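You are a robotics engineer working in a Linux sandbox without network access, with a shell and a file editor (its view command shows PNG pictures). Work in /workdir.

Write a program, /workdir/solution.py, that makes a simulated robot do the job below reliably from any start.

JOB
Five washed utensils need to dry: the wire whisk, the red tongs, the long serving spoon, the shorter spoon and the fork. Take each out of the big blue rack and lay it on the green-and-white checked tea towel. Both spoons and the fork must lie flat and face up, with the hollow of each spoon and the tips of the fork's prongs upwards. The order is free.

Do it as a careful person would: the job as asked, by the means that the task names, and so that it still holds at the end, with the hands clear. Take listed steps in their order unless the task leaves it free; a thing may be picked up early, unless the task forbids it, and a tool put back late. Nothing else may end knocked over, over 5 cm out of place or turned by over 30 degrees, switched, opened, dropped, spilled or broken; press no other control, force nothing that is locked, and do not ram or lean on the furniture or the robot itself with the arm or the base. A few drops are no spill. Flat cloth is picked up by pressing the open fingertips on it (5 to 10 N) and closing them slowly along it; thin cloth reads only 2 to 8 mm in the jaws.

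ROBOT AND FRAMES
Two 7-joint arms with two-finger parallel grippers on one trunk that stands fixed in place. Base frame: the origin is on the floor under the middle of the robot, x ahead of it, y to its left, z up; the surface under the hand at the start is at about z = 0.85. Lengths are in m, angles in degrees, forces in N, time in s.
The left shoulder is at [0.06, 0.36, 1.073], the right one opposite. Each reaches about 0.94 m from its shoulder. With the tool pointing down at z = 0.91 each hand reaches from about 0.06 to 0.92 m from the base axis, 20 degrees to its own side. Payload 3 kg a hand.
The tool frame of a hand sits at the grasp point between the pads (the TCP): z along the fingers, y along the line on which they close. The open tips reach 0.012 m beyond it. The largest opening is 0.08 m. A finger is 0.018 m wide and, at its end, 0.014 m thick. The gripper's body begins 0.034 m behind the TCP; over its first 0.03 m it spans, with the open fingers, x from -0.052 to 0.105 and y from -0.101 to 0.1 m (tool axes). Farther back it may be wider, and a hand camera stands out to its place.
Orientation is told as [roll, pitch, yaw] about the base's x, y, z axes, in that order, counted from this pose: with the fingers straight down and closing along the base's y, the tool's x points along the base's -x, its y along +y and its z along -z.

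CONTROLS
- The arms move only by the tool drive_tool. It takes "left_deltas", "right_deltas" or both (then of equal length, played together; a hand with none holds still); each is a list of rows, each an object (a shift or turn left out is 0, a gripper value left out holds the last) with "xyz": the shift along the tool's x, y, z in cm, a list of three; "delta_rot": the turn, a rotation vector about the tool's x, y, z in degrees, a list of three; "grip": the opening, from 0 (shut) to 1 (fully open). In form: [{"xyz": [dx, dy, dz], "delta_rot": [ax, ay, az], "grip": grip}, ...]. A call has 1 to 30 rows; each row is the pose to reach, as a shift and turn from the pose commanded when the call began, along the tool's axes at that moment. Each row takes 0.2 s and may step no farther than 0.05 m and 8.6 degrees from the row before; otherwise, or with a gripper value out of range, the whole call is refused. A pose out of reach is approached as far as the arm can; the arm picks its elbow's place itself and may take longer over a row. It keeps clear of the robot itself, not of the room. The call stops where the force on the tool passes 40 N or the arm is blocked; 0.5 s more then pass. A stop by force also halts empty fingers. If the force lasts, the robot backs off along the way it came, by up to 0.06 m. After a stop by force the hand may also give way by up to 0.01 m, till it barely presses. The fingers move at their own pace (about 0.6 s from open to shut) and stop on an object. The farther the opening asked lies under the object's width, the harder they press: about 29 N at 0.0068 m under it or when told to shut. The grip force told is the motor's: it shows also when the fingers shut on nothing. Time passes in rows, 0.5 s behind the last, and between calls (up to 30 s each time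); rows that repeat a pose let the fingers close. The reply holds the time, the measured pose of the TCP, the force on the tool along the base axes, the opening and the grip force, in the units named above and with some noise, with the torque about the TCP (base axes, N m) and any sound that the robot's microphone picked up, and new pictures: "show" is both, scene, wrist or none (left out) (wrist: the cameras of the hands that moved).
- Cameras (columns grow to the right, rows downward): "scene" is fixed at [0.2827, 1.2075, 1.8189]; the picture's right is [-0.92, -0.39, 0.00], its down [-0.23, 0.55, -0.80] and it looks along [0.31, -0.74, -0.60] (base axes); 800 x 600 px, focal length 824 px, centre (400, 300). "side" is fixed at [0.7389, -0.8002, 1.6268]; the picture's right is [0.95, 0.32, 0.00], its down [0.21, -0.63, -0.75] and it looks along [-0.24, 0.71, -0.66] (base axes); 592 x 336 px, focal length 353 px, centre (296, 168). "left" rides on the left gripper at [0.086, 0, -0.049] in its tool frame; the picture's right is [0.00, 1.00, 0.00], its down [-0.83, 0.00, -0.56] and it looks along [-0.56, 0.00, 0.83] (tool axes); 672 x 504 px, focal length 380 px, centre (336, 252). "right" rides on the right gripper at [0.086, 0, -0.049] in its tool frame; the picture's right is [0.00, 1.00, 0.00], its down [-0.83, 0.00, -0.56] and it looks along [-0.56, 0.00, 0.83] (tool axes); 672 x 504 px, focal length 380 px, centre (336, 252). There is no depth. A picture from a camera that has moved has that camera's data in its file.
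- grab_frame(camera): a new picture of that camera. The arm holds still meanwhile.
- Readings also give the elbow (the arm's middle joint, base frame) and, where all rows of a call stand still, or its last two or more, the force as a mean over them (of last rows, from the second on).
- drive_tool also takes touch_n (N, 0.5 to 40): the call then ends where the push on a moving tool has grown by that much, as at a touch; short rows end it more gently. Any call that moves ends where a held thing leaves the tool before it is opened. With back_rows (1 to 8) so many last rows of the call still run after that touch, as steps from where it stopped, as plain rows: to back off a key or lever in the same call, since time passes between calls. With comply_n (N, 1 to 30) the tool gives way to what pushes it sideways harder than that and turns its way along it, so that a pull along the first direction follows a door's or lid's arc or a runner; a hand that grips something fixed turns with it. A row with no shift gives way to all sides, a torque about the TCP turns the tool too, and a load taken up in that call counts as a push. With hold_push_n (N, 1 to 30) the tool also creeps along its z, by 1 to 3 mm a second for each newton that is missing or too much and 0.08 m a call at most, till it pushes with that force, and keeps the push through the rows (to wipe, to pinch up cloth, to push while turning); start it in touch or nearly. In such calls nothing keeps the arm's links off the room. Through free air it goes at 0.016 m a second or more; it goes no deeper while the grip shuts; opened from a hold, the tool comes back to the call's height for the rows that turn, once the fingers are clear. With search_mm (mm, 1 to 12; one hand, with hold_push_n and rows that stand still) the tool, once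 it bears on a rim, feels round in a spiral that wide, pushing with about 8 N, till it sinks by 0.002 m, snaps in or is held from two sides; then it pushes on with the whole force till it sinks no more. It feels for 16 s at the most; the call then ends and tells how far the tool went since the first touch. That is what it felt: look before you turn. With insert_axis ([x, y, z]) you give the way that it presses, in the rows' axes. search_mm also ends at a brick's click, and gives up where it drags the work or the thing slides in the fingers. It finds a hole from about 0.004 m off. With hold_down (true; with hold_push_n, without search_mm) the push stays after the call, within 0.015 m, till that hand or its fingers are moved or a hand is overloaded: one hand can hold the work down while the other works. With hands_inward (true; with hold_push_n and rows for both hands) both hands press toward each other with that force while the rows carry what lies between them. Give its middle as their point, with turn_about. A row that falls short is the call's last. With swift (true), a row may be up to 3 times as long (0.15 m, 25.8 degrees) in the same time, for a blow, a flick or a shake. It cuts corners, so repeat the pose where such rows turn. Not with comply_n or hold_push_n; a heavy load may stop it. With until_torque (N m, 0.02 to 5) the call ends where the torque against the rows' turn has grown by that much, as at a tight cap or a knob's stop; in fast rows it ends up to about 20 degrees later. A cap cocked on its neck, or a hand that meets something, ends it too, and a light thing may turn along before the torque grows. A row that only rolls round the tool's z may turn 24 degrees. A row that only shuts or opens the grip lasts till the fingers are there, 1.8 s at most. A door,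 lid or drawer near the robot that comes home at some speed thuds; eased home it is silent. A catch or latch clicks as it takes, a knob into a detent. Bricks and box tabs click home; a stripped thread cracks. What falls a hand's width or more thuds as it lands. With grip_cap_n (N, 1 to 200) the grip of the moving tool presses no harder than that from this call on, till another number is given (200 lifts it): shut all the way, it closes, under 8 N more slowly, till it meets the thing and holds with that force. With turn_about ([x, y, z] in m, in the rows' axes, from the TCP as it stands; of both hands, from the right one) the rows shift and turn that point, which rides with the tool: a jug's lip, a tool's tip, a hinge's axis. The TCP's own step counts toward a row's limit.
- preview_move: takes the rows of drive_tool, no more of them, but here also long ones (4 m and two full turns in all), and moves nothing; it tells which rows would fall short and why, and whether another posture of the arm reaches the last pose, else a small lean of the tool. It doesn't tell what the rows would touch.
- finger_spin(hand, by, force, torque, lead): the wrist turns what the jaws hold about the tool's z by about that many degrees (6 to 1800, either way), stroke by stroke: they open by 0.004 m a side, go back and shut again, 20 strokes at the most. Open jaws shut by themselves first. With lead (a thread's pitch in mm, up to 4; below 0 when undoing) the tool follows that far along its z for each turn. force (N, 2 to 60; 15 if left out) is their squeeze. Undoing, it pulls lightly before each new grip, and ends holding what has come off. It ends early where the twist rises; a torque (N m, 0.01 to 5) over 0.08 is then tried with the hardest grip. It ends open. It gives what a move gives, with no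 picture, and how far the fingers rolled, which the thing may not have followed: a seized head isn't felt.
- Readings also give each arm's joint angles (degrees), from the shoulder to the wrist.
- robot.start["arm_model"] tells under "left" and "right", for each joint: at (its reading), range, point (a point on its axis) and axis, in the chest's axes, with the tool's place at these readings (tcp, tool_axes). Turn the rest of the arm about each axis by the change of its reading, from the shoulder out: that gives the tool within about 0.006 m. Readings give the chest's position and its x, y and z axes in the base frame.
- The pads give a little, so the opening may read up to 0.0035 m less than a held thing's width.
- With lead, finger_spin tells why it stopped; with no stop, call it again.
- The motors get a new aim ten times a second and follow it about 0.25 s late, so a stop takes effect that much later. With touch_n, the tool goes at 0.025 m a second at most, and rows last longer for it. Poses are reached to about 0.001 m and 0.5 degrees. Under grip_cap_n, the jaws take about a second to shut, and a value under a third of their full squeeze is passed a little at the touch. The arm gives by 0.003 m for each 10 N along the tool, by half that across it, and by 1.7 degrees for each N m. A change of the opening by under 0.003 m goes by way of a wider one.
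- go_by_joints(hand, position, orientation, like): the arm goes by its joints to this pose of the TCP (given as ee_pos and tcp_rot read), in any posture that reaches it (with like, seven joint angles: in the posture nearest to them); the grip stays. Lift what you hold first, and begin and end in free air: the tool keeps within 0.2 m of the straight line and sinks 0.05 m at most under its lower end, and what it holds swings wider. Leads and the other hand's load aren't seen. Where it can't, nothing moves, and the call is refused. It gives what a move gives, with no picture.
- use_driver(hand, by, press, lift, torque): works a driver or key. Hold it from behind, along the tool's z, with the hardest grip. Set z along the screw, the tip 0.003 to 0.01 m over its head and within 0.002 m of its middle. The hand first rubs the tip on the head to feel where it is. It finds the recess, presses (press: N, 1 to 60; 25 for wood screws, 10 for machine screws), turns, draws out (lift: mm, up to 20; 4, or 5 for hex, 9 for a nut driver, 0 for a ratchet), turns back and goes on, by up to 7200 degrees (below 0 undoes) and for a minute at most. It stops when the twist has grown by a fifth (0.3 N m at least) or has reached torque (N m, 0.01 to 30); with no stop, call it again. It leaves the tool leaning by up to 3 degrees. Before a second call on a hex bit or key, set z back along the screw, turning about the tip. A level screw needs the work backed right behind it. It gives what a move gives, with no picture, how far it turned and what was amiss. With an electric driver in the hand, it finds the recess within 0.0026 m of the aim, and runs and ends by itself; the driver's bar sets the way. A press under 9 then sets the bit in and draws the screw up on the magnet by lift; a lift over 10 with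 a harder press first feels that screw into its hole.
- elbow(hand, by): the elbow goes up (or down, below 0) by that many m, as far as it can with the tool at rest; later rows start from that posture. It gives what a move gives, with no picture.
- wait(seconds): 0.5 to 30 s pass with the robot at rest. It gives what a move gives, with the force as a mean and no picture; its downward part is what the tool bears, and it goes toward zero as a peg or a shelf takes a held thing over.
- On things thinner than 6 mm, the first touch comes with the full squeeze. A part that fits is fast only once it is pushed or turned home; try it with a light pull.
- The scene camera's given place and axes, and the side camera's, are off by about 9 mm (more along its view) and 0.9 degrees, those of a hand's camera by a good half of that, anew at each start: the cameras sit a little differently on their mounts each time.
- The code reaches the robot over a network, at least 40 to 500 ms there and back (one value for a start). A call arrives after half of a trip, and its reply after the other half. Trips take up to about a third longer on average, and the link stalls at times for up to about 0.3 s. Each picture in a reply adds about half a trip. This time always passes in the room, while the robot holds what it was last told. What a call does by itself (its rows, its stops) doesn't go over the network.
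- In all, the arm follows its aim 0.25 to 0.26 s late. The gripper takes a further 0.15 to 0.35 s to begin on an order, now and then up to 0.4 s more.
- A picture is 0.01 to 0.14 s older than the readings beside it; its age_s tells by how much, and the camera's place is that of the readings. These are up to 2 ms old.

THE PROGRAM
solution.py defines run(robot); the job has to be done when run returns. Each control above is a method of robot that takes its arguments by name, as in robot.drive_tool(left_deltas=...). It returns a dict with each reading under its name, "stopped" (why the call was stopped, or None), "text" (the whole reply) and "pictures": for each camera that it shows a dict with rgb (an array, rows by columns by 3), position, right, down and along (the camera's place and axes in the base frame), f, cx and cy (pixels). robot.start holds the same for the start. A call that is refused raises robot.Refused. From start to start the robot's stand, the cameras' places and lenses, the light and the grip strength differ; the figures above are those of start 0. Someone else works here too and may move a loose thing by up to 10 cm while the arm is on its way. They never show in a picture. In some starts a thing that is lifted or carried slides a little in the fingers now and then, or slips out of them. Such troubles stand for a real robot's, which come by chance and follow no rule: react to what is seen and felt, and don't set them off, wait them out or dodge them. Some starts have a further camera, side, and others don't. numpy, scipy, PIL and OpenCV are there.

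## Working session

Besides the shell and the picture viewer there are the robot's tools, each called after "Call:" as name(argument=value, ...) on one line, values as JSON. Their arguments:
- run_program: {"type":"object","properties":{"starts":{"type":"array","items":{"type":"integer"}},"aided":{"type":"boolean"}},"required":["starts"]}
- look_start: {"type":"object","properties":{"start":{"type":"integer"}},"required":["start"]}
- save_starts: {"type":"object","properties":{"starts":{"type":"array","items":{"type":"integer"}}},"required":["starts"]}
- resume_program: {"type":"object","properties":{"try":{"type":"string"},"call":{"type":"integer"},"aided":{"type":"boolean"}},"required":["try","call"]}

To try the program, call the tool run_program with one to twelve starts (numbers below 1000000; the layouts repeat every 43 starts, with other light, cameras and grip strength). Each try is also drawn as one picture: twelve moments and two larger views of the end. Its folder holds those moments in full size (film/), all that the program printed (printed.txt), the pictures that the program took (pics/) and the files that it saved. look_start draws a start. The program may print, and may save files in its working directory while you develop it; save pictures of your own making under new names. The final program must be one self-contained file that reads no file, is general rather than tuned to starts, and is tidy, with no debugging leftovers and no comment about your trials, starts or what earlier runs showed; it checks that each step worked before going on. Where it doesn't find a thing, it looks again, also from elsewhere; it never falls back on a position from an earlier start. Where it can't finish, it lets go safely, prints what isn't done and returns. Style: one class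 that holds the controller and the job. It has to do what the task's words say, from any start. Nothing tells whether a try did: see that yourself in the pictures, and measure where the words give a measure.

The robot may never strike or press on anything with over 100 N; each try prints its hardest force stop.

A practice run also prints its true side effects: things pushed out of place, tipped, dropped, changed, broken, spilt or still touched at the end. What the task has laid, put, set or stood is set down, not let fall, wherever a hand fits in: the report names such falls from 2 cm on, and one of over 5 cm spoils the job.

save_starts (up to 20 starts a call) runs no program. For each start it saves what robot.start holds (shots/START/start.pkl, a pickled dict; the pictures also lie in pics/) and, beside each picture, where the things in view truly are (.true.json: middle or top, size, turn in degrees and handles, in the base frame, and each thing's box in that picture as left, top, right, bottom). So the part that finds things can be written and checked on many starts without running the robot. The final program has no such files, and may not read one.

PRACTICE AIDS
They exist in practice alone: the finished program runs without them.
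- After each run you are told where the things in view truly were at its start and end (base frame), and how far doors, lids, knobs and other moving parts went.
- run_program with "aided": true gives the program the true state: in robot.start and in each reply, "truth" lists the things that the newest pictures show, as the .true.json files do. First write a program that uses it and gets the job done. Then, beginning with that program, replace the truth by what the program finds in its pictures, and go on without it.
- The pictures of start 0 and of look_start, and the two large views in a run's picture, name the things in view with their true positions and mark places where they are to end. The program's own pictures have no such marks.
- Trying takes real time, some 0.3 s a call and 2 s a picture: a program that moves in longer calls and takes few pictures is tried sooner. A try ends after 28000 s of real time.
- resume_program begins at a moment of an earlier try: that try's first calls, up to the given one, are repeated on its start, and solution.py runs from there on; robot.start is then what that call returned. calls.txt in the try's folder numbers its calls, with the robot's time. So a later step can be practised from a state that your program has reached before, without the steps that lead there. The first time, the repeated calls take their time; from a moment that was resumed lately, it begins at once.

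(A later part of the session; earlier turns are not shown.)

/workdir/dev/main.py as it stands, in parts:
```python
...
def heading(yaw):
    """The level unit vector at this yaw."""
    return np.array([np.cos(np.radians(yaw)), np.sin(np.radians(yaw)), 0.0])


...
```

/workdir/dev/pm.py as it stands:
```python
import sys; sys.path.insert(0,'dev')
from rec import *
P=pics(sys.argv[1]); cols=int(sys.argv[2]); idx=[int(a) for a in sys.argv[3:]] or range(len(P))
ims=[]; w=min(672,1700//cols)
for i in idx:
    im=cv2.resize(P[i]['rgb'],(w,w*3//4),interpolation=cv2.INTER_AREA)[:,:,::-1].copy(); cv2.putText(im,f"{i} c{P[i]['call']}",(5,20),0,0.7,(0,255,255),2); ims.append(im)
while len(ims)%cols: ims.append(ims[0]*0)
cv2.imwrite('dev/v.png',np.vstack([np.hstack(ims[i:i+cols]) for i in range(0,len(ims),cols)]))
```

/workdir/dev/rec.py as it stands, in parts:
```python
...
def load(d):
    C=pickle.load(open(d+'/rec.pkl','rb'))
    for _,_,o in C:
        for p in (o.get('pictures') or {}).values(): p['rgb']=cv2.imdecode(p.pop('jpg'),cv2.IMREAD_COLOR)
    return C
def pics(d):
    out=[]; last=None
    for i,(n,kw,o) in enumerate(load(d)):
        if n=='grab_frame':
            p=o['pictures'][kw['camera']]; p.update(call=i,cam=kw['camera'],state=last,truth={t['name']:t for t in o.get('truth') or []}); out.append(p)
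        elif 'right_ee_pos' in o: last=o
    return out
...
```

```bash
cd /workdir && cut -c1-210 runs/012_start1/log.txt | head -120
```

```text
[19] map_towel () -> None ([0.467,0.004,0.854] 5.803 [0.135,0.192])[-0.3295,1.1553,11.1392,-7.7,-5.1,-7.8] 2.5s
[25] search () -> {tongs:[0.5594,-0.4787,0.8622,269.8,0.3,0.] serving spoon:[0.4886,-0.4782,0.8623,269.7,-0.6,0.] spoon:[0.4187,-0.4763,0.8604,269.5,0.8,0.] fork:[0.3495,-0.4781,0.8654,269.7,0.2,0.] whisk:[0.62
[25] find_rack () -> None ([0.485,-0.499,0.952] 89.17 [0.25,0.25]) 15.9s
[25] choose_spot (tongs) -> (-1 [0.4652,0.0199,0.854,185.8,0.,0.]) z=1.2673 w=0.0802 4.0s
[29]   fit tongs ([0.5585,-0.4774,0.8622,269.7,0.3,0.] 0.9497) true [0.575, -0.475, 0.878] -90.0 0
[29] still_there (tongs) -> True z=0.9487 w=0.0802 0.1s
[32]   STOP the force on the tool changed by as  [0.5592, -0.4349, 0.8774] [-0.7, -0.3, -1.1] 0.061
[36] pick (tongs -1) -> (-0.042 -1) z=0.8977 w=0.0127 0.4s
[37]   TRUTH tongs [0.557, -0.475, 0.896] -98.0 -> [0.558, -0.474, 1.003] -99.0 tilt 26
[39] choose_spot (tongs -1) -> (-1 [0.4652,0.0199,0.854,185.8,0.,0.]) z=1.0204 w=0.0127 1.1s
[40]   TRUTH whisk [0.63, -0.48, 0.89] -90.0 -> [0.596, -0.261, 0.89] -101.0 tilt 0
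[40]   TRUTH checked tea towel [0.474, 0.0, 0.858] 0 -> [0.476, 0.073, 0.866] 0 tilt 0
[40]   TRUTH serving spoon [0.49, -0.48, 0.874] -90.0 -> [0.458, -0.234, 0.874] -101.0 tilt 2
[40]   TRUTH spoon [0.42, -0.48, 0.872] -90.0 -> [0.39, -0.22, 0.872] -101.0 tilt 0
[40]   TRUTH fork [0.35, -0.48, 0.874] -90.0 -> [0.321, -0.206, 0.874] -101.0 tilt 0
[40]   TRUTH blue cup rack [0.49, -0.5, 0.901] -90.0 -> [0.455, -0.253, 0.901] -101.0 tilt 0
[41]   TRUTH tongs [0.471, 0.016, 1.007] -177.0 -> [0.47, 0.024, 0.947] 179.0 tilt 15
[41]   STOP the force on the tool passed its lim [0.5085, 0.0262, 0.9321] [0.4, -0.3, -1.5] 0.0129
[42] set_down (tongs -0.042 -1 right) -> False z=0.9328 w=0.0129 1.1s
[43]   STOP the force on the tool changed by as  [0.508, 0.0266, 0.9319] [0.4, 0.3, -0.9] 0.0129
[45]   TRUTH whisk [0.595, -0.263, 0.89] -101.0 -> [0.595, -0.267, 0.89] -102.0 tilt 0
[45]   TRUTH serving spoon [0.458, -0.235, 0.874] -101.0 -> [0.457, -0.24, 0.874] -101.0 tilt 3
[45]   TRUTH spoon [0.389, -0.221, 0.872] -101.0 -> [0.389, -0.226, 0.872] -101.0 tilt 0
[45]   TRUTH fork [0.321, -0.207, 0.874] -101.0 -> [0.32, -0.212, 0.874] -101.0 tilt 0
[45]   TRUTH blue cup rack [0.454, -0.255, 0.901] -101.0 -> [0.454, -0.261, 0.901] -102.0 tilt 0
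[46]   TRUTH whisk [0.595, -0.267, 0.89] -102.0 -> [0.595, -0.271, 0.89] -102.0 tilt 0
[46]   TRUTH tongs [0.469, 0.017, 0.947] -180.0 -> [0.466, 0.012, 0.945] 179.0 tilt 16
[46]   TRUTH serving spoon [0.457, -0.24, 0.874] -101.0 -> [0.457, -0.244, 0.874] -102.0 tilt 3
[46]   TRUTH spoon [0.389, -0.226, 0.872] -101.0 -> [0.389, -0.23, 0.872] -102.0 tilt 0
[46]   TRUTH fork [0.32, -0.212, 0.874] -101.0 -> [0.32, -0.217, 0.874] -102.0 tilt 0
[46]   TRUTH blue cup rack [0.454, -0.261, 0.901] -102.0 -> [0.453, -0.266, 0.901] -102.0 tilt 0
[47]   TRUTH tongs [0.466, 0.012, 0.945] 179.0 -> [0.464, 0.01, 0.956] 179.0 tilt 8
[48]   TRUTH checked tea towel [0.476, 0.071, 0.866] 0 -> [0.476, 0.074, 0.862] 0 tilt 0
[48]   TRUTH tongs [0.464, 0.01, 0.956] 179.0 -> [0.469, 0.057, 0.881] 157.0 tilt 164
[54] search () -> {serving spoon:[0.7183,-0.4054,0.8845,79.6,-9.8,180.] spoon:[0.5863,-0.3174,0.876,80.,-7.5,180.] fork:[0.6044,-0.3348,0.8762,273.9,-2.3,180.]}  15.2s
[66] search () -> {tongs:[0.4595,0.0494,0.8642,156.4,-3.2,-16.5] whisk:[0.4527,-0.2573,0.8529,258.6,-1.5,3.1]}  9.2s
[66] choose_spot (tongs) -> (-1 [0.4652,0.0199,0.854,185.8,0.,0.]) z=1.0475 w=0.0799 1.0s
[70]   fit tongs ([0.4578,0.0506,0.8642,156.5,-3.2,-16.5] 0.9418) true [0.469, 0.057, 0.881] 157.0 164
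[70] still_there (tongs) -> True z=0.9410 w=0.0786 0.1s
[72]   STOP the force on the tool changed by as  [0.4861, 0.0376, 0.9285] [0.0, 2.8, 1.9] 0.063
[73] pick (tongs -1) -> None z=0.9290 w=0.0626 0.4s
[80] search () -> {serving spoon:[0.718,-0.4054,0.8859,79.2,-9.,180.] spoon:[0.357,-0.3519,0.8622,73.2,-1.1,0.] fork:[0.5805,-0.3513,0.8738,260.7,-3.4,180.]}  13.0s
[92] search () -> {tongs:[0.4602,0.049,0.8645,156.3,-3.,-16.] whisk:[0.4515,-0.2615,0.8526,259.,-0.7,-0.8]}  7.7s
[92] choose_spot (spoon) -> (1 [0.5051,-0.0766,0.854,5.8,0.,0.]) z=1.0481 w=0.0793 0.9s
[96]   fit spoon ([0.3565,-0.3481,0.8622,73.1,-1.1,0.] 0.3256) true [0.389, -0.232, 0.872] -102.0 0
[96] still_there (spoon) -> False z=0.9483 w=0.0793 0.1s
[96] pick (spoon 1) -> None z=0.9483 w=0.0793 0.2s
[103] search () -> {serving spoon:[0.7185,-0.4062,0.8859,79.2,-8.6,180.] spoon:[0.3577,-0.3537,0.878,73.7,-6.8,180.] fork:[0.6046,-0.3327,0.8785,273.9,-4.9,180.]}  10.3s
[115] search () -> {whisk:[0.4536,-0.261,0.8534,258.8,-1.2,8.3]}  3.7s
[115] choose_spot (spoon) -> (1 [0.5051,-0.0766,0.854,5.8,0.,0.]) z=1.0479 w=0.0793 1.0s
[119]   fit spoon ([0.3558,-0.3494,0.878,73.2,-6.8,180.] 0.3581) true [0.389, -0.232, 0.872] -102.0 0
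[119] still_there (spoon) -> False z=0.9447 w=0.0793 0.1s
[119] pick (spoon 1) -> None z=0.9447 w=0.0793 0.3s
[126] search () -> {serving spoon:[0.5755,-0.3641,0.8811,78.5,-8.7,180.] spoon:[0.3566,-0.3553,0.8789,73.1,-6.9,180.] fork:[0.7206,-0.3988,0.8736,260.,-4.2,180.]}  12.7s
[138] search () -> {whisk:[0.4506,-0.261,0.8544,258.2,-1.7,2.2]}  4.1s
[138] choose_spot (serving spoon) -> (1 [0.4765,-0.0915,0.854,5.8,0.,0.]) z=1.0475 w=0.0793 1.2s
[142]   fit serving spoon ([0.5717,-0.3822,0.8811,78.3,-8.7,180.] 0.3426) true [0.457, -0.246, 0.874] -102.0 3
[142] still_there (serving spoon) -> False z=0.9486 w=0.0793 0.1s
[142] pick (serving spoon 1) -> None z=0.9486 w=0.0793 0.3s
[149] search () -> {serving spoon:[0.7179,-0.4073,0.8851,79.4,-9.4,180.] spoon:[0.357,-0.3545,0.8796,73.2,-6.9,180.] fork:[0.5899,-0.2958,0.8765,80.3,-6.8,180.]}  11.3s
[161] search () -> {whisk:[0.4509,-0.2626,0.8516,258.9,-0.7,-2.5]}  3.7s
[161] choose_spot (fork) -> (-1 [0.4192,0.176,0.854,185.8,0.,0.]) z=1.0456 w=0.0793 1.1s
[165]   fit fork ([0.5875,-0.3102,0.8765,79.2,-6.8,180.] 0.5018) true [0.32, -0.219, 0.874] -101.0 0
[165] still_there (fork) -> True z=0.9477 w=0.0793 0.1s
[167]   STOP the force on the tool changed by as  [0.5762, -0.3662, 0.9247] [0.6, -0.1, -0.5] 0.0332
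[168] pick (fork -1) -> None z=0.9248 w=0.0332 0.4s
[175] search () -> {serving spoon:[0.7179,-0.4078,0.8856,79.7,-9.,180.] spoon:[0.357,-0.3524,0.8629,73.2,-0.8,0.] fork:[0.6047,-0.3313,0.8776,274.6,-4.4,180.]}  11.2s
[187] search () -> {whisk:[0.4524,-0.2612,0.8519,259.,-0.5,3.2]}  3.3s
[187] choose_spot (tongs) -> (-1 [0.4652,0.0199,0.854,185.8,0.,0.]) z=1.0454 w=0.0796 1.0s
[191]   fit tongs ([0.4577,0.0506,0.8645,156.4,-3.,-16.] 0.9327) true [0.469, 0.057, 0.881] 157.0 164
[191] still_there (tongs) -> True z=0.9416 w=0.0792 0.1s
[193]   STOP the force on the tool changed by as  [0.4851, 0.0384, 0.9281] [0.3, 0.7, 0.2] 0.064
[194] pick (tongs -1) -> None z=0.9281 w=0.0638 0.3s
[201] search () -> {serving spoon:[0.576,-0.3636,0.88,78.4,-8.6,180.] spoon:[0.3571,-0.3522,0.8629,73.3,-0.6,0.] fork:[0.7214,-0.399,0.8729,260.3,-3.9,180.]}  12.7s
[213] search () -> {tongs:[0.46,0.049,0.8644,156.2,-3.2,-16.3] whisk:[0.4498,-0.261,0.8546,257.8,-2.3,1.8]}  8.3s
[213] choose_spot (serving spoon) -> (1 [0.4765,-0.0915,0.854,5.8,0.,0.]) z=1.0480 w=0.0801 0.9s
[217]   fit serving spoon ([0.5855,-0.3028,0.88,78.8,-8.6,180.] 0.5511) true [0.457, -0.246, 0.874] -102.0 3
[217] still_there (serving spoon) -> False z=0.9470 w=0.0801 0.1s
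[217] pick (serving spoon 1) -> None z=0.9470 w=0.0801 0.3s
[224] search () -> {serving spoon:[0.3128,-0.3802,0.8818,55.7,-3.4,180.] spoon:[0.3565,-0.3542,0.8778,73.,-7.2,180.] fork:[0.7224,-0.3993,0.8721,259.9,-4.5,180.]}  9.8s
[236] search () -> {whisk:[0.4534,-0.2623,0.8538,258.8,-1.3,10.6]}  3.4s
[236] choose_spot (tongs) -> (-1 [0.4652,0.0199,0.854,185.8,0.,0.]) z=1.0483 w=0.0801 1.0s
[240]   fit tongs ([0.458,0.0504,0.8644,156.4,-3.2,-16.3] 0.9473) true [0.469, 0.057, 0.881] 157.0 164
[240] still_there (tongs) -> True z=0.9397 w=0.0793 0.1s
[242]   STOP the force on the tool changed by as  [0.487, 0.038, 0.9226] [-0.3, 0.3, 0.1] 0.064
[243] pick (tongs -1) -> None z=0.9227 w=0.0637 0.3s
[250] search () -> {serving spoon:[0.3102,-0.3689,0.8576,53.4,1.2,0.] spoon:[0.3573,-0.3529,0.863,73.4,-1.1,0.] fork:[0.7195,-0.4006,0.8752,260.3,-4.,180.]}  14.8s
[262] search () -> {tongs:[0.4604,0.049,0.8638,156.3,-3.2,-16.4] whisk:[0.4518,-0.2554,0.8546,258.2,-2.,1.5]}  8.0s
[262] choose_spot (spoon) -> (1 [0.5051,-0.0766,0.854,5.8,0.,0.]) z=1.0464 w=0.0798 1.0s
[266]   fit spoon ([0.356,-0.3526,0.863,72.4,-1.1,0.] 0.377) true [0.388, -0.233, 0.872] -101.0 0
[266] still_there (spoon) -> False z=0.9472 w=0.0798 0.1s
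[266] pick (spoon 1) -> None z=0.9472 w=0.0798 0.3s
[273] search () -> {serving spoon:[0.2944,-0.3615,0.8823,80.,-5.1,180.] spoon:[0.357,-0.3536,0.8631,73.5,-0.7,0.] fork:[0.7201,-0.4001,0.8737,260.2,-3.8,180.]}  11.5s
[285] search () -> {whisk:[0.4497,-0.2608,0.8557,257.8,-2.5,1.6]}  3.6s
[285] choose_spot (spoon) -> (1 [0.5051,-0.0766,0.854,5.8,0.,0.]) z=1.0453 w=0.0798 1.0s
[289]   fit spoon ([0.3555,-0.3517,0.8631,74.2,-0.7,0.] 0.3297) true [0.388, -0.233, 0.872] -101.0 0
[289] still_there (spoon) -> False z=0.9486 w=0.0798 0.1s
[289] pick (spoon 1) -> None z=0.9486 w=0.0798 0.3s
[296] search () -> {serving spoon:[0.7171,-0.4073,0.8863,79.7,-9.1,180.] spoon:[0.3565,-0.3522,0.8605,72.8,-1.5,0.] fork:[0.591,-0.2913,0.8756,80.3,-6.9,180.]}  11.8s
[308] search () -> {whisk:[0.4524,-0.2588,0.8546,258.5,-1.9,6.1]}  3.6s
[308] choose_spot (fork) -> (-1 [0.4192,0.176,0.854,185.8,0.,0.]) z=1.0463 w=0.0798 1.0s
[312]   fit fork ([0.5893,-0.3034,0.8756,78.4,-6.9,180.] 0.4253) true [0.32, -0.219, 0.874] -101.0 0
[312] still_there (fork) -> True z=0.9519 w=0.0798 0.1s
[314]   STOP the force on the tool changed by as  [0.5776, -0.3586, 0.9232] [-0.2, 0.6, 0.8] 0.0329
[315] pick (fork -1) -> None z=0.9232 w=0.0329 0.4s
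[322] search () -> {serving spoon:[0.7177,-0.408,0.8852,79.6,-9.6,180.] spoon:[0.3562,-0.3544,0.8766,72.8,-7.8,180.] fork:[0.5917,-0.286,0.8702,79.6,-2.7,0.]}  11.5s
[334] search () -> {whisk:[0.4499,-0.2568,0.8546,257.7,-2.4,-0.7]}  3.6s
[334] choose_spot (tongs) -> (-1 [0.4652,0.0199,0.854,185.8,0.,0.]) z=1.0492 w=0.0801 1.0s
[338]   fit tongs ([0.4579,0.0507,0.8638,156.4,-3.2,-16.4] 0.9409) true [0.469, 0.057, 0.881] 157.0 164
[338] still_there (tongs) -> True z=0.9385 w=0.0792 0.2s
[340]   STOP the force on the tool changed by as  [0.4851, 0.0368, 0.9281] [-0.3, 0.6, -0.5] 0.0643
[341] pick (tongs -1) -> None z=0.9281 w=0.0643 0.4s
[348] search () -> {serving spoon:[0.7188,-0.407,0.8844,78.8,-9.2,180.] spoon:[0.3564,-0.3549,0.877,72.7,-7.7,180.] fork:[0.6051,-0.3345,0.8765,273.3,-4.8,180.]}  14.1s
[360] search () -> {tongs:[0.4601,0.049,0.8644,156.3,-3.1,-15.9] whisk:[0.4511,-0.2596,0.853,258.6,-1.1,-0.1]}  8.9s
[360] choose_spot (tongs) -> (-1 [0.4652,0.0199,0.854,185.8,0.,0.]) z=1.0479 w=0.0803 1.0s
[364]   fit tongs ([0.4574,0.0507,0.8644,156.4,-3.1,-15.9] 0.9503) true [0.469, 0.057, 0.881] 157.0 164
[364] still_there (tongs) -> True z=0.9394 w=0.0803 0.1s
[366]   STOP the force on the tool changed by as  [0.4848, 0.0385, 0.922] [0.3, -1.0, -0.6] 0.0639
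[367] pick (tongs -1) -> None z=0.9221 w=0.0639 0.3s
[374] search () -> {serving spoon:[0.3121,-0.3819,0.8815,55.5,-3.8,180.] spoon:[0.3568,-0.3517,0.8611,72.9,-0.,0.] fork:[0.7217,-0.4003,0.8726,260.3,-3.7,180.]}  14.3s
```

View /workdir/runs/012_start1/film.png

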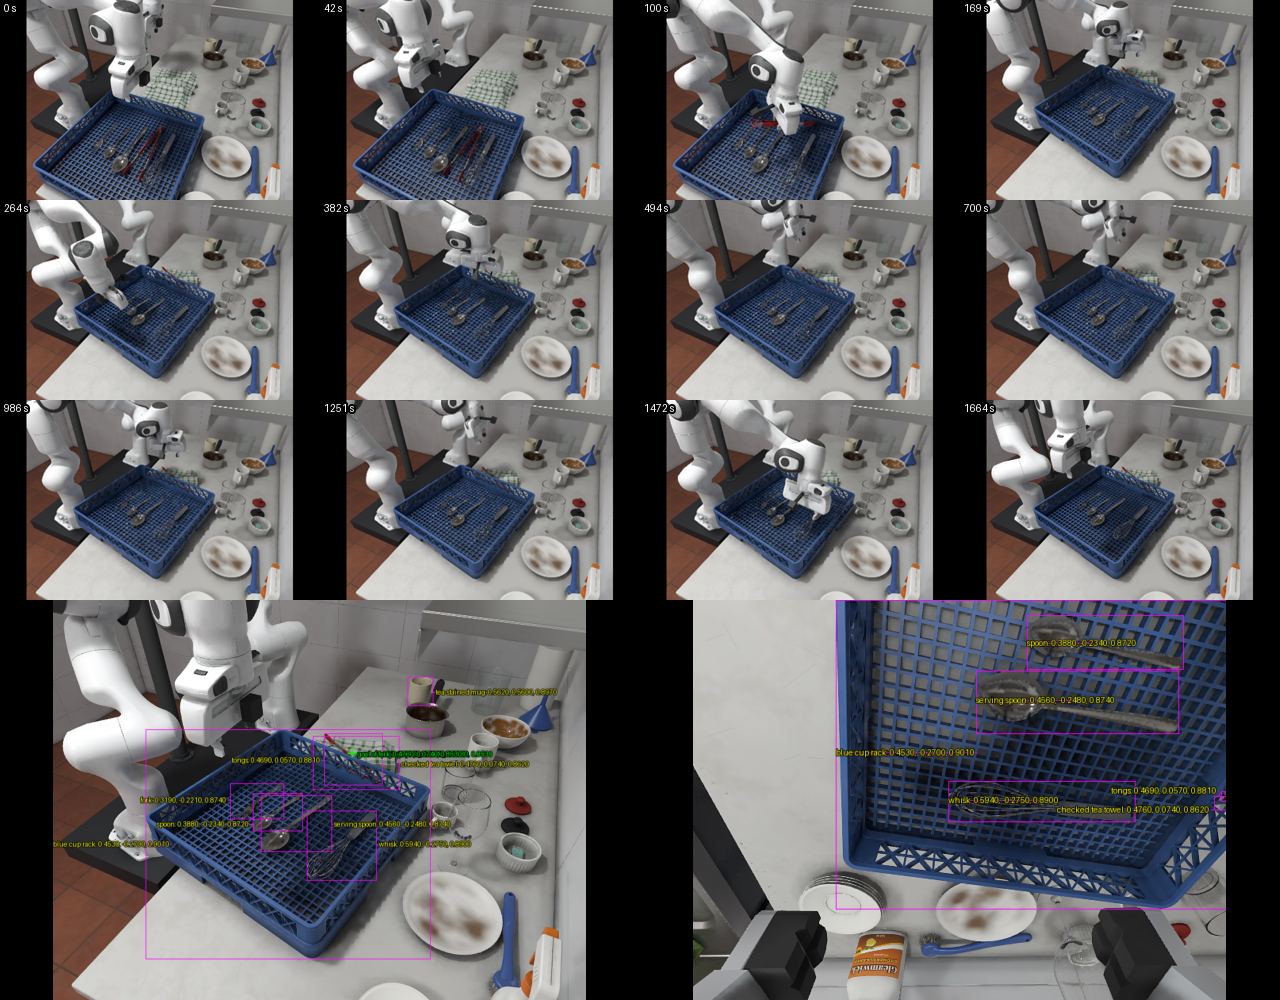

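```bash
cd /workdir && for s in 3 4; do echo == $s; cut -c1-190 runs/012_start$s/log.txt | grep -v "choose_spot\|still_there" ; done
```

```text
== 3
[19] map_towel () -> None ([0.518,0.204,0.854] 5.406 [0.136,0.191])[-2.3106,-2.5767,6.4649,-2.3,-0.7,-8.8] 2.4s
[25] search () -> {tongs:[0.6106,-0.278,0.8623,269.8,-0.3,0.] serving spoon:[0.5403,-0.2787,0.8611,269.8,-0.8,0.] spoon:[0.4703,-0.2774,0.8617,269.8,-0.6,0.] fork:[0.4006,-0.2784,0.8636,269.
[25] find_rack () -> None ([0.537,-0.299,0.952] 0 [0.25,0.25]) 15.9s
[29]   fit tongs ([0.6107,-0.278,0.8623,269.9,-0.3,0.] 0.9912) true [0.625, -0.275, 0.878] -90.0 0
[32]   STOP the force on the tool changed by as  [0.6124, -0.2354, 0.8773] [0.1, -0.3, -0.6] 0.0609
[36] pick (tongs -1) -> (-0.042 -1) z=0.8986 w=0.0130 0.4s
[44]   STOP the force on the tool changed by as  [0.5575, 0.2252, 0.8723] [-0.7, -0.5, 2.0] 0.013
[48]   TRUTH tongs [0.519, 0.211, 0.871] -175.0 -> [0.52, 0.206, 0.867] -171.0 tilt 0
[51] set_down (tongs -0.042 -1 right) -> True z=1.0191 w=0.0513 1.0s
[54]   fit tongs ([0.5157,0.2207,0.854,188.7,0.,0.] 1.079) true [0.52, 0.206, 0.867] -171.0 0
[54] check_laid () -> None ['tongs'] 0.1s
[57]   fit serving spoon ([0.5406,-0.2785,0.8611,269.5,-0.8,0.] 0.9055) true [0.54, -0.28, 0.874] -90.0 0
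[57]   fit spoon ([0.4703,-0.2754,0.8617,269.3,-0.6,0.] 0.7133) true [0.47, -0.28, 0.872] -90.0 0
[57]   fit fork ([0.4017,-0.2817,0.8636,269.5,-0.2,0.] 0.6002) true [0.4, -0.28, 0.874] -90.0 0
[57]   fit whisk ([0.6788,-0.2768,0.8632,269.7,-1.7,0.] 0.7628) true [0.68, -0.28, 0.89] -90.0 0
[61]   fit serving spoon ([0.5409,-0.2751,0.8611,269.6,-0.8,0.] 0.7089) true [0.54, -0.28, 0.874] -90.0 0
[62]   TRUTH serving spoon [0.54, -0.28, 0.874] -90.0 -> [0.539, -0.288, 0.874] -90.0 tilt 0
[63]   TRUTH serving spoon [0.539, -0.288, 0.874] -90.0 -> [0.528, -0.345, 0.874] -91.0 tilt 0
[64]   STOP the force on the tool changed by as  [0.5411, -0.2662, 0.8825] [0.1, -0.9, 0.6] 0.0358
[67] pick (serving spoon -1) -> None z=0.8836 w=0.0000 0.4s
[74] search () -> {serving spoon:[0.5284,-0.3432,0.8617,268.6,-1.2,0.] spoon:[0.4708,-0.2769,0.8613,269.9,-0.3,0.] fork:[0.4012,-0.2786,0.8642,269.7,0.6,0.] whisk:[0.6799,-0.2794,0.8628,270.
[78]   fit serving spoon ([0.5286,-0.3409,0.8617,268.4,-1.2,0.] 0.7543) true [0.528, -0.346, 0.874] -91.0 3
[81]   STOP the force on the tool changed by as  [0.5296, -0.3302, 0.8772] [0.7, 0.4, 1.4] 0.0349
[85]   TRUTH serving spoon [0.529, -0.346, 0.874] -92.0 -> [0.529, -0.346, 0.889] -92.0 tilt 9
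[85] pick (serving spoon -1) -> (-0.01 -1) z=0.8981 w=0.0116 0.4s
[86]   TRUTH serving spoon [0.529, -0.346, 0.889] -92.0 -> [0.527, -0.342, 1.004] -91.0 tilt 27
[90]   TRUTH serving spoon [0.506, 0.304, 1.004] -174.0 -> [0.504, 0.304, 0.896] -174.0 tilt 20
[92]   TRUTH serving spoon [0.504, 0.304, 0.896] -174.0 -> [0.503, 0.304, 0.868] -174.0 tilt 5
[93]   STOP the force on the tool changed by as  [0.5173, 0.3052, 0.8674] [-1.2, -0.8, 2.0] 0.0117
[96]   TRUTH serving spoon [0.503, 0.303, 0.863] -174.0 -> [0.503, 0.301, 0.867] -176.0 tilt 6
[98] set_down (serving spoon -0.01 -1 right) -> True z=1.0190 w=0.0238 0.7s
[101]   fit serving spoon ([0.5069,0.302,0.854,184.1,0.,0.] 0.7549) true [0.503, 0.301, 0.867] -176.0 7
[101] check_laid () -> None ['serving spoon', 'tongs'] 0.1s
[104]   fit spoon ([0.4705,-0.2782,0.8613,269.6,-0.3,0.] 0.7441) true [0.47, -0.28, 0.872] -90.0 0
[104]   fit fork ([0.4038,-0.2928,0.8642,269.2,0.6,0.] 0.3497) true [0.4, -0.28, 0.874] -90.0 0
[104]   fit whisk ([0.6794,-0.2778,0.8628,270.7,-0.5,0.] 0.7622) true [0.68, -0.28, 0.89] -90.0 0
[110] search () -> {spoon:[0.4707,-0.2767,0.8605,269.6,-0.2,0.] fork:[0.4011,-0.2791,0.8626,269.6,0.2,0.] whisk:[0.6799,-0.2769,0.8617,270.3,-0.8,0.]}  8.9s
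[114]   fit spoon ([0.4708,-0.2778,0.8605,270.1,-0.2,0.] 0.8189) true [0.47, -0.28, 0.872] -90.0 0
[117]   STOP the force on the tool changed by as  [0.4695, -0.2736, 0.8772] [-0.2, 0.2, -0.5] 0.0307
[121] pick (spoon 1) -> (-0.005 1) z=0.8986 w=0.0064 0.4s
[128]   STOP the force on the tool changed by as  [0.494, 0.0836, 0.8675] [-0.3, 0.6, 0.6] 0.0064
[131]   TRUTH spoon [0.5, 0.083, 0.861] 6.0 -> [0.501, 0.083, 0.861] 5.0 tilt 7
[133] set_down (spoon -0.005 1 right) -> True z=1.0190 w=0.0199 0.5s
[136]   fit spoon ([0.5015,0.0829,0.854,4.9,0.,0.] 0.7321) true [0.501, 0.083, 0.861] 5.0 7
[136] check_laid () -> None ['serving spoon', 'spoon', 'tongs'] 0.1s
[139]   fit fork ([0.3995,-0.2588,0.8626,268.6,0.2,0.] 0) true [0.4, -0.28, 0.874] -90.0 0
[139]   fit whisk ([0.68,-0.2792,0.8617,270.6,-0.8,0.] 0.7498) true [0.68, -0.28, 0.89] -90.0 0
[145] search () -> {fork:[0.4015,-0.2795,0.8638,269.8,-0.3,0.] whisk:[0.6799,-0.2787,0.8621,270.4,-1.,0.]}  5.2s
[149]   fit fork ([0.4011,-0.2788,0.8638,269.7,-0.3,0.] 0.7469) true [0.4, -0.28, 0.874] -90.0 0
[152]   STOP the force on the tool changed by as  [0.4096, -0.2682, 0.877] [-0.3, -0.4, 0.0] 0.0466
[156] pick (fork -1) -> (-0.012 -1) z=0.8980 w=0.0079 0.4s
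[164]   STOP the force on the tool changed by as  [0.5072, 0.12, 0.8677] [0.2, 1.3, 0.3] 0.0079
[169] set_down (fork -0.012 -1 right) -> True z=1.0191 w=0.0181 0.2s
[172]   fit fork ([0.497,0.1188,0.854,185.3,0.,0.] 0.6088) true [0.495, 0.118, 0.863] -174.0 1
[172] check_laid () -> None ['fork', 'serving spoon', 'spoon', 'tongs'] 0.1s
[175]   fit whisk ([0.6799,-0.2789,0.8621,270.3,-1.,0.] 0.77) true [0.68, -0.28, 0.89] -90.0 0
[179]   fit whisk ([0.6801,-0.2803,0.8621,270.8,-1.,0.] 0.5975) true [0.68, -0.28, 0.89] -90.0 0
[182]   STOP the force on the tool changed by as  [0.6664, -0.2284, 0.8772] [0.0, -0.3, -0.3] 0.069
[186] pick (whisk 1) -> (-0.052 1) z=0.8984 w=0.0193 0.3s
[193]   STOP the force on the tool changed by as  [0.4512, 0.3504, 0.8681] [0.0, 0.8, 0.9] 0.0193
[198] set_down (whisk -0.052 1 right) -> True z=1.0192 w=0.0323 0.1s
[201]   fit whisk ([0.5109,0.3577,0.854,6.6,0.,0.] 0.6015) true [0.503, 0.356, 0.877] 5.0 1
[201] check_laid () -> None ['fork', 'serving spoon', 'spoon', 'tongs', 'whisk'] 0.1s
[214]   fit fork ([0.4953,0.1181,0.8513,185.8,0.3,1.7] 0.658) true [0.495, 0.118, 0.863] -174.0 1
[214]   fit fork ([0.4992,0.1209,0.8711,184.4,-9.7,189.4] 0.561) true [0.495, 0.118, 0.863] -174.0 1
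[214]   fit serving spoon ([0.5052,0.3031,0.8558,184.,2.,5.8] 0.6771) true [0.503, 0.304, 0.867] -175.0 15
[214]   fit serving spoon ([0.5061,0.3019,0.8804,184.3,-6.1,168.1] 0.548) true [0.503, 0.304, 0.867] -175.0 15
[214]   fit spoon ([0.5022,0.0832,0.8509,4.6,0.2,0.6] 0.7401) true [0.501, 0.083, 0.861] 5.0 7
[214]   fit spoon ([0.5084,0.0828,0.866,3.7,-6.9,167.9] 0.6089) true [0.501, 0.083, 0.861] 5.0 7
[214]   fit tongs ([0.5152,0.2199,0.8527,188.6,-0.4,-0.3] 0.9338) true [0.52, 0.206, 0.867] -171.0 0
[214]   fit whisk ([0.5052,0.3575,0.8526,6.2,-0.6,7.6] 0.4235) true [0.503, 0.356, 0.877] 5.0 1
[214] check_laid () -> None ['fork', 'serving spoon', 'spoon', 'tongs', 'whisk'] 2.3s
[215] END clock 503.6 cpu 61 {'tongs': 0, 'serving spoon': 15, 'spoon': 7, 'fork': 1, 'whisk': 1}
== 4
[19] map_towel () -> None ([0.469,0.007,0.854] 5.904 [0.136,0.189])[-8.1684,-4.9283,3.4538,12.9,-2.,-11.5] 2.4s
[25] search () -> {tongs:[0.5598,-0.4774,0.8634,269.9,-0.2,0.] serving spoon:[0.4895,-0.4786,0.8624,269.9,-0.2,0.] spoon:[0.4198,-0.4777,0.8627,269.7,-0.1,0.] fork:[0.3505,-0.4762,0.8629,269
[25] find_rack () -> None ([0.488,-0.498,0.952] 0 [0.25,0.25]) 15.8s
[29]   fit tongs ([0.5603,-0.4773,0.8634,270.,-0.2,0.] 1.005) true [0.575, -0.475, 0.878] -90.0 0
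[32]   STOP the force on the tool changed by as  [0.5592, -0.4359, 0.8771] [0.5, 0.0, -0.6] 0.0608
[36] pick (tongs -1) -> (-0.042 -1) z=0.8969 w=0.0126 0.4s
[44]   STOP the force on the tool changed by as  [0.509, 0.0204, 0.8718] [-0.6, -0.4, -2.2] 0.0126
[49]   TRUTH tongs [0.47, 0.009, 0.87] -177.0 -> [0.471, 0.001, 0.867] -174.0 tilt 0
[52] set_down (tongs -0.042 -1 right) -> True z=1.0200 w=0.0519 1.1s
[55]   fit tongs ([0.4669,0.0168,0.854,186.4,0.,0.] 1.073) true [0.471, 0.001, 0.867] -174.0 0
[55] check_laid () -> None ['tongs'] 0.2s
[58]   fit serving spoon ([0.4898,-0.4783,0.8624,269.6,-0.2,0.] 1.009) true [0.49, -0.48, 0.874] -90.0 0
[58]   fit spoon ([0.4198,-0.4772,0.8627,269.6,-0.1,0.] 0.7361) true [0.42, -0.48, 0.872] -90.0 0
[58]   fit fork ([0.3488,-0.4559,0.8629,268.9,0.,0.] 0) true [0.35, -0.48, 0.874] -90.0 0
[58]   fit whisk ([0.6303,-0.4785,0.8622,270.9,-0.4,0.] 0.75) true [0.63, -0.48, 0.89] -90.0 0
[64] search () -> {serving spoon:[0.4895,-0.4788,0.8631,269.9,-0.4,0.] spoon:[0.4203,-0.4762,0.8612,270.2,0.9,0.] fork:[0.3507,-0.4731,0.8627,269.8,0.9,0.] whisk:[0.629,-0.4781,0.863,270.1,-
[68]   fit serving spoon ([0.4902,-0.4768,0.8631,270.2,-0.4,0.] 0.7332) true [0.49, -0.48, 0.874] -90.0 0
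[71]   STOP the force on the tool changed by as  [0.4913, -0.4667, 0.8773] [0.0, 0.4, 0.6] 0.0357
[75] pick (serving spoon 1) -> (-0.01 1) z=0.8988 w=0.0106 0.5s
[82]   STOP the force on the tool changed by as  [0.4432, 0.1527, 0.8681] [0.6, -0.2, -0.3] 0.0106
[87] set_down (serving spoon -0.01 1 right) -> True z=1.0207 w=0.0234 0.8s
[90]   fit serving spoon ([0.452,0.1547,0.854,4.8,0.,0.] 0.678) true [0.455, 0.154, 0.862] 5.0 3
[90] check_laid () -> None ['serving spoon', 'tongs'] 0.1s
[93]   fit spoon ([0.4199,-0.476,0.8612,269.5,0.9,0.] 0.7463) true [0.42, -0.48, 0.872] -90.0 0
[93]   fit fork ([0.3491,-0.4528,0.8627,268.8,0.9,0.] 0) true [0.35, -0.48, 0.874] -90.0 0
[93]   fit whisk ([0.6297,-0.4789,0.863,270.5,-0.9,0.] 0.7569) true [0.63, -0.48, 0.89] -90.0 0
[99] search () -> {spoon:[0.4204,-0.4773,0.8627,270.,-0.3,0.] fork:[0.3509,-0.4722,0.8621,270.7,-1.5,0.] whisk:[0.6293,-0.4788,0.8628,270.2,-0.6,0.]}  7.0s
[103]   fit spoon ([0.42,-0.4793,0.8627,269.8,-0.3,0.] 0.9263) true [0.42, -0.48, 0.872] -90.0 0
[106]   STOP the force on the tool changed by as  [0.4197, -0.4747, 0.8772] [0.1, 0.2, 0.0] 0.0312
[110] pick (spoon -1) -> (-0.005 -1) z=0.8980 w=0.0071 0.4s
[118]   STOP the force on the tool changed by as  [0.4328, 0.1106, 0.8674] [0.2, 0.0, 0.7] 0.0071
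[123] set_down (spoon -0.005 -1 right) -> True z=1.0191 w=0.0193 0.5s
[126]   fit spoon ([0.4285,0.1111,0.854,185.6,0.,0.] 0.9353) true [0.428, 0.11, 0.86] -174.0 1
[126] check_laid () -> None ['serving spoon', 'spoon', 'tongs'] 0.1s
[129]   fit fork ([0.3489,-0.452,0.8621,269.6,-1.5,0.] 0) true [0.35, -0.48, 0.874] -90.0 0
[129]   fit whisk ([0.6297,-0.4786,0.8628,271.,-0.6,0.] 0.7489) true [0.63, -0.48, 0.89] -90.0 0
[135] search () -> {fork:[0.3508,-0.4673,0.8629,270.,0.3,0.] whisk:[0.629,-0.479,0.8628,270.3,-0.8,0.]}  5.9s
[139]   fit fork ([0.3505,-0.4792,0.8629,269.7,0.3,0.] 0.8633) true [0.35, -0.48, 0.874] -90.0 0
[142]   STOP the force on the tool changed by as  [0.3591, -0.4683, 0.8773] [-0.2, 0.5, -0.8] 0.0469
[146] pick (fork -1) -> (-0.012 -1) z=0.8982 w=0.0070 0.5s
[154]   STOP the force on the tool changed by as  [0.4616, -0.084, 0.8674] [-0.1, 0.8, 1.4] 0.007
[159] set_down (fork -0.012 -1 right) -> True z=1.0171 w=0.0189 0.2s
[162]   fit fork ([0.4505,-0.0842,0.854,186.1,0.,0.] 0.6863) true [0.449, -0.085, 0.863] -174.0 1
[162] check_laid () -> None ['fork', 'serving spoon', 'spoon', 'tongs'] 0.1s
[165]   fit whisk ([0.63,-0.4798,0.8628,270.7,-0.8,0.] 0.7491) true [0.63, -0.48, 0.89] -90.0 0
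[169]   fit whisk ([0.6285,-0.4855,0.8628,269.8,-0.8,0.] 0.6826) true [0.63, -0.48, 0.89] -90.0 0
[172]   STOP the force on the tool changed by as  [0.6204, -0.4347, 0.8771] [-0.5, 0.6, 0.6] 0.0608
[176] pick (whisk -1) -> (-0.052 -1) z=0.8982 w=0.0196 0.3s
[184]   STOP the force on the tool changed by as  [0.5346, -0.122, 0.8674] [-0.7, -1.1, 0.8] 0.0196
[189] set_down (whisk -0.052 -1 right) -> True z=1.0206 w=0.0322 0.1s
[192]   fit whisk ([0.4923,-0.1256,0.854,186.4,0.,0.] 0.5489) true [0.489, -0.128, 0.877] -174.0 0
[192] check_laid () -> None ['fork', 'serving spoon', 'spoon', 'tongs', 'whisk'] 0.1s
[204]   fit fork ([0.447,-0.0845,0.8527,185.8,0.3,1.] 0.7461) true [0.449, -0.085, 0.863] -174.0 1
[204]   fit fork ([0.4506,-0.0821,0.8729,185.3,-10.6,191.6] 0.585) true [0.449, -0.085, 0.863] -174.0 1
[204]   fit serving spoon ([0.4577,0.1545,0.851,5.,0.3,-1.4] 0.6865) true [0.455, 0.154, 0.862] 5.0 3
[204]   fit serving spoon ([0.4526,0.152,0.8687,4.,-7.2,191.7] 0.4406) true [0.455, 0.154, 0.862] 5.0 3
[204]   fit spoon ([0.4293,0.1114,0.8516,185.7,0.7,-3.5] 0.7989) true [0.428, 0.11, 0.86] -174.0 1
[204]   fit spoon ([0.4328,0.1082,0.8683,186.6,-5.7,163.4] 0.5772) true [0.428, 0.11, 0.86] -174.0 1
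[204]   fit tongs ([0.4656,0.0165,0.8533,186.4,-0.3,-0.2] 0.975) true [0.471, 0.001, 0.867] -174.0 0
[204]   fit whisk ([0.4881,-0.1278,0.854,186.8,-1.8,3.3] 0.4957) true [0.489, -0.128, 0.877] -174.0 0
[204] check_laid () -> None ['fork', 'serving spoon', 'spoon', 'tongs', 'whisk'] 2.3s
[205] END clock 418.5 cpu 60 {'tongs': 0, 'serving spoon': 3, 'spoon': 1, 'fork': 1, 'whisk': 0}
```

```bash
cd /workdir && cut -c1-190 runs/012_start9/log.txt | grep -v "choose_spot\|still_there" | tail -62
```

```text
[105]   STOP the force on the tool changed by as  [0.4701, -0.2817, 0.8772] [-0.4, 0.3, 0.3] 0.0314
[109] pick (spoon -1) -> (-0.005 -1) z=0.8992 w=0.0067 0.4s
[117]   STOP the force on the tool changed by as  [0.4829, 0.3138, 0.8677] [0.6, -0.5, 0.2] 0.0067
[122] set_down (spoon -0.005 -1 right) -> True z=1.0205 w=0.0197 0.4s
[125]   fit spoon ([0.4875,0.3142,0.854,186.6,0.,0.] 0.7897) true [0.485, 0.314, 0.861] -173.0 4
[125] check_laid () -> None ['serving spoon', 'spoon', 'tongs'] 0.1s
[128]   fit fork ([0.3984,-0.2592,0.863,269.2,-0.5,0.] 0) true [0.4, -0.28, 0.874] -90.0 0
[128]   fit whisk ([0.6814,-0.2789,0.8632,271.3,-0.4,0.] 0.7894) true [0.68, -0.28, 0.89] -90.0 0
[134] search () -> {fork:[0.401,-0.2799,0.8657,270.5,-1.5,0.] whisk:[0.6801,-0.2777,0.8644,270.9,-0.7,0.]}  6.0s
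[138]   fit fork ([0.4019,-0.28,0.8657,269.8,-1.5,0.] 0.7588) true [0.4, -0.28, 0.874] -90.0 0
[141]   STOP the force on the tool changed by as  [0.4128, -0.2673, 0.8774] [0.8, 0.0, -0.8] 0.047
[145] pick (fork -1) -> (-0.012 -1) z=0.8973 w=0.0072 0.5s
[153]   STOP the force on the tool changed by as  [0.5122, 0.1195, 0.8677] [-0.7, 0.3, 1.0] 0.0072
[158] set_down (fork -0.012 -1 right) -> True z=1.0205 w=0.0192 0.2s
[161]   fit fork ([0.502,0.1185,0.854,187.4,0.,0.] 0.6719) true [0.5, 0.118, 0.863] -173.0 1
[161] check_laid () -> None ['fork', 'serving spoon', 'spoon', 'tongs'] 0.1s
[164]   fit whisk ([0.6802,-0.2785,0.8644,270.9,-0.7,0.] 0.7734) true [0.68, -0.28, 0.89] -90.0 0
[168]   fit whisk ([0.6843,-0.2985,0.8644,272.5,-0.7,0.] 0.5774) true [0.68, -0.28, 0.89] -90.0 0
[168] pick (whisk 1) -> None z=0.9501 w=0.0797 0.2s
[175] search () -> {whisk:[0.6798,-0.2777,0.8644,270.7,-0.7,0.]}  2.2s
[179]   fit whisk ([0.6804,-0.2818,0.8644,271.,-0.7,0.] 0.6338) true [0.68, -0.28, 0.89] -90.0 0
[182]   STOP the force on the tool changed by as  [0.6673, -0.2317, 0.877] [0.2, 0.7, -0.3] 0.0693
[186] pick (whisk 1) -> (-0.052 1) z=0.8990 w=0.0194 0.4s
[193]   TRUTH spoon [0.485, 0.314, 0.861] -173.0 -> [0.485, 0.315, 0.861] -173.0 tilt 9
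[193]   STOP the force on the tool changed by as  [0.452, 0.3535, 0.8679] [-0.4, 0.3, 1.2] 0.0193
[198] set_down (whisk -0.052 1 right) -> True z=1.0214 w=0.0333 0.1s
[201]   fit whisk ([0.5259,0.3601,0.854,4.5,0.,0.] 0.6063) true [0.501, 0.36, 0.878] 5.0 1
[201] check_laid () -> None ['fork', 'serving spoon', 'spoon', 'tongs', 'whisk'] 0.1s
[214]   fit fork ([0.501,0.1182,0.8518,187.5,-0.,2.5] 0.7118) true [0.5, 0.118, 0.863] -173.0 1
[214]   fit fork ([0.5017,0.1218,0.8701,185.9,-8.1,198.] 0.5929) true [0.5, 0.118, 0.863] -173.0 1
[214]   fit serving spoon ([0.5371,0.0861,0.8514,6.4,-1.6,-4.4] 0.5938) true [0.534, 0.087, 0.862] 6.0 4
[214]   fit serving spoon ([0.5275,0.087,0.8725,5.9,-8.9,176.5] 0.4804) true [0.534, 0.087, 0.862] 6.0 4
[214]   fit spoon ([0.4856,0.3159,0.8527,186.5,0.2,3.6] 0.7238) true [0.485, 0.316, 0.861] -173.0 10
[214]   fit spoon ([0.4845,0.3145,0.8621,186.8,-2.4,152.4] 0.5779) true [0.485, 0.316, 0.861] -173.0 10
[214]   fit tongs ([0.5165,0.2233,0.8534,188.3,-0.3,-0.3] 1.001) true [0.522, 0.209, 0.867] -172.0 0
[214]   fit whisk ([0.5247,0.3605,0.8595,2.,-4.1,13.3] 0.4135) true [0.501, 0.36, 0.878] 5.0 1
[214] check_laid () -> None ['fork', 'serving spoon', 'spoon', 'tongs'] 2.1s
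[220] search () -> {}  2.0s
[233] search () -> {}  3.4s
[239] search () -> {}  2.3s
[252] search () -> {}  3.5s
[265]   fit fork ([0.5014,0.118,0.8521,187.5,0.1,3.3] 0.7088) true [0.5, 0.118, 0.863] -173.0 1
[265]   fit fork ([0.5034,0.1221,0.8703,185.7,-8.2,198.2] 0.5901) true [0.5, 0.118, 0.863] -173.0 1
[265]   fit serving spoon ([0.5354,0.0873,0.8515,5.9,-0.8,1.2] 0.5915) true [0.534, 0.087, 0.862] 6.0 4
[265]   fit serving spoon ([0.5469,0.0871,0.8711,4.9,-6.5,166.1] 0.4794) true [0.534, 0.087, 0.862] 6.0 4
[265]   fit spoon ([0.4858,0.316,0.8531,186.6,0.7,2.7] 0.7481) true [0.485, 0.316, 0.861] -173.0 10
[265]   fit spoon ([0.4864,0.316,0.869,186.5,-6.9,173.9] 0.5932) true [0.485, 0.316, 0.861] -173.0 10
[265]   fit tongs ([0.5165,0.2232,0.8537,188.3,-0.4,-0.1] 1.006) true [0.522, 0.209, 0.867] -172.0 0
[265] check_laid () -> None ['fork', 'serving spoon', 'spoon', 'tongs'] 1.9s
[271] search () -> {}  2.2s
[284] search () -> {}  3.5s
[290] search () -> {}  2.4s
[303] search () -> {}  3.6s
[316]   fit fork ([0.5012,0.1179,0.852,187.6,0.2,3.1] 0.7191) true [0.5, 0.118, 0.863] -173.0 1
[316]   fit fork ([0.5017,0.1217,0.8706,185.8,-8.1,197.] 0.5949) true [0.5, 0.118, 0.863] -173.0 1
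[316]   fit serving spoon ([0.5357,0.0864,0.8511,6.4,-1.3,-2.] 0.5929) true [0.534, 0.087, 0.862] 6.0 4
[316]   fit serving spoon ([0.5281,0.0872,0.8724,6.7,-10.2,174.1] 0.4792) true [0.534, 0.087, 0.862] 6.0 4
[316]   fit spoon ([0.4861,0.3158,0.8527,187.,0.2,4.] 0.7694) true [0.485, 0.316, 0.861] -173.0 10
[316]   fit spoon ([0.4839,0.3143,0.863,186.3,-1.8,155.8] 0.6129) true [0.485, 0.316, 0.861] -173.0 10
[316]   fit tongs ([0.5167,0.2232,0.8534,188.4,-0.2,-0.6] 0.9997) true [0.522, 0.209, 0.867] -172.0 0
[316] check_laid () -> None ['fork', 'serving spoon', 'spoon', 'tongs'] 2.0s
[317] END clock 717.9 cpu 90 {'tongs': 0, 'serving spoon': 4, 'spoon': 10, 'fork': 1, 'whisk': 1}
```

```bash
cd /workdir
cat > dev/t12.py <<'E'
import sys,glob,pickle; sys.path.insert(0,'dev')
import numpy as np, main
np.set_printoptions(precision=3,suppress=True,linewidth=200)
acc={}
for d in sorted(glob.glob('runs/01[02]_*')):
    C=pickle.load(open(d+'/rec.pkl','rb')); T={}
    for i,(n,kw,o) in enumerate(C):
        T.update({t['name']:t for t in o.get('truth') or []})
        if 'right_ee_pos' not in o or o['right_grip_force']<5 or o['right_gripper_width']<0.003 or o['right_ee_pos'][2]<0.895: continue
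        p=np.array(o['right_ee_pos']); nm=min((k for k in main.SHAPES if k in T),key=lambda k:np.linalg.norm(np.array(T[k]['centre'])-p))
        t=T[nm]; h=main.heading(t['yaw']); along=(p-t['centre'])@h
        tq=np.array(o['right_wrist_torque'])@main.heading(t['yaw']+90)
        if n=='wait': print(d[5:],i,nm,'along %.3f dz %.3f tilt %d tq %.3f fz %.2f F %.0f'%(along,t['centre'][2]-p[2],t['tilt'],tq,o['right_ft_force'][2],o['right_grip_force']))
        acc.setdefault(nm,[]).append((along,tq,o['right_ft_force'][2]))
for k,v in acc.items(): print(k,len(v),np.median(v,axis=0),np.mean(v,axis=0))
E
python3 dev/t12.py; python3 dev/pm.py runs/012_start9 3 2>&1 >/dev/null; python3 - <<'E'
import sys; sys.path.insert(0,'/workdir/dev')
from rec import *
print([(i,p['call']) for i,p in enumerate(pics('/workdir/runs/012_start9')) if 160<p['call']<216])
E
```

```text
012_start1 42 tongs along -0.037 dz 0.014 tilt 15 tq 0.070 fz -0.90 F 23
012_start1 44 tongs along -0.038 dz 0.015 tilt 15 tq 0.020 fz -0.60 F 23
012_start3 42 tongs along -0.039 dz -0.001 tilt 1 tq 0.070 fz -1.00 F 21
012_start3 91 serving spoon along -0.013 dz -0.013 tilt 20 tq -0.040 fz 0.20 F 21
012_start3 126 spoon along -0.006 dz -0.008 tilt 1 tq 0.031 fz -1.00 F 21
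012_start3 162 fork along -0.011 dz -0.004 tilt 1 tq 0.010 fz -0.90 F 22
012_start3 191 whisk along -0.052 dz 0.011 tilt 1 tq 0.049 fz -1.40 F 21
012_start4 42 tongs along -0.038 dz 0.000 tilt 0 tq 0.019 fz -1.60 F 36
012_start4 80 serving spoon along -0.012 dz -0.005 tilt 1 tq 0.041 fz -0.90 F 39
012_start4 116 spoon along -0.005 dz -0.007 tilt 1 tq 0.038 fz 0.60 F 39
012_start4 152 fork along -0.012 dz -0.005 tilt 0 tq -0.011 fz 0.10 F 39
012_start4 182 whisk along -0.045 dz 0.011 tilt 2 tq 0.019 fz -0.80 F 40
012_start9 42 tongs along -0.040 dz -0.002 tilt 1 tq 0.050 fz -1.40 F 32
012_start9 79 serving spoon along -0.009 dz -0.004 tilt 2 tq 0.040 fz -1.00 F 32
012_start9 115 spoon along 0.002 dz -0.007 tilt 1 tq 0.017 fz -1.20 F 32
012_start9 151 fork along -0.012 dz -0.005 tilt 0 tq 0.017 fz 0.50 F 32
012_start9 191 whisk along -0.049 dz 0.011 tilt 2 tq -0.004 fz -0.40 F 32
serving spoon 25 [-0.012  0.041 -0.9  ] [-0.012  0.037 -0.768]
spoon 31 [-0.006  0.017 -0.2  ] [-0.005  0.017 -0.326]
fork 32 [-0.012  0.01  -0.35 ] [-0.012  0.011 -0.459]
tongs 36 [-0.039  0.05  -1.1  ] [-0.038  0.049 -1.083]
whisk 19 [-0.048  0.019 -0.7  ] [-0.048  0.018 -0.726]
[(24, 161), (25, 164), (26, 168), (27, 172), (28, 175), (29, 179), (30, 201), (31, 204), (32, 207), (33, 211), (34, 214)]
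```

```bash
cd /workdir && python3 dev/pm.py runs/012_start9 3 26 30 31 32 33 34
```

```text
(no output)
```

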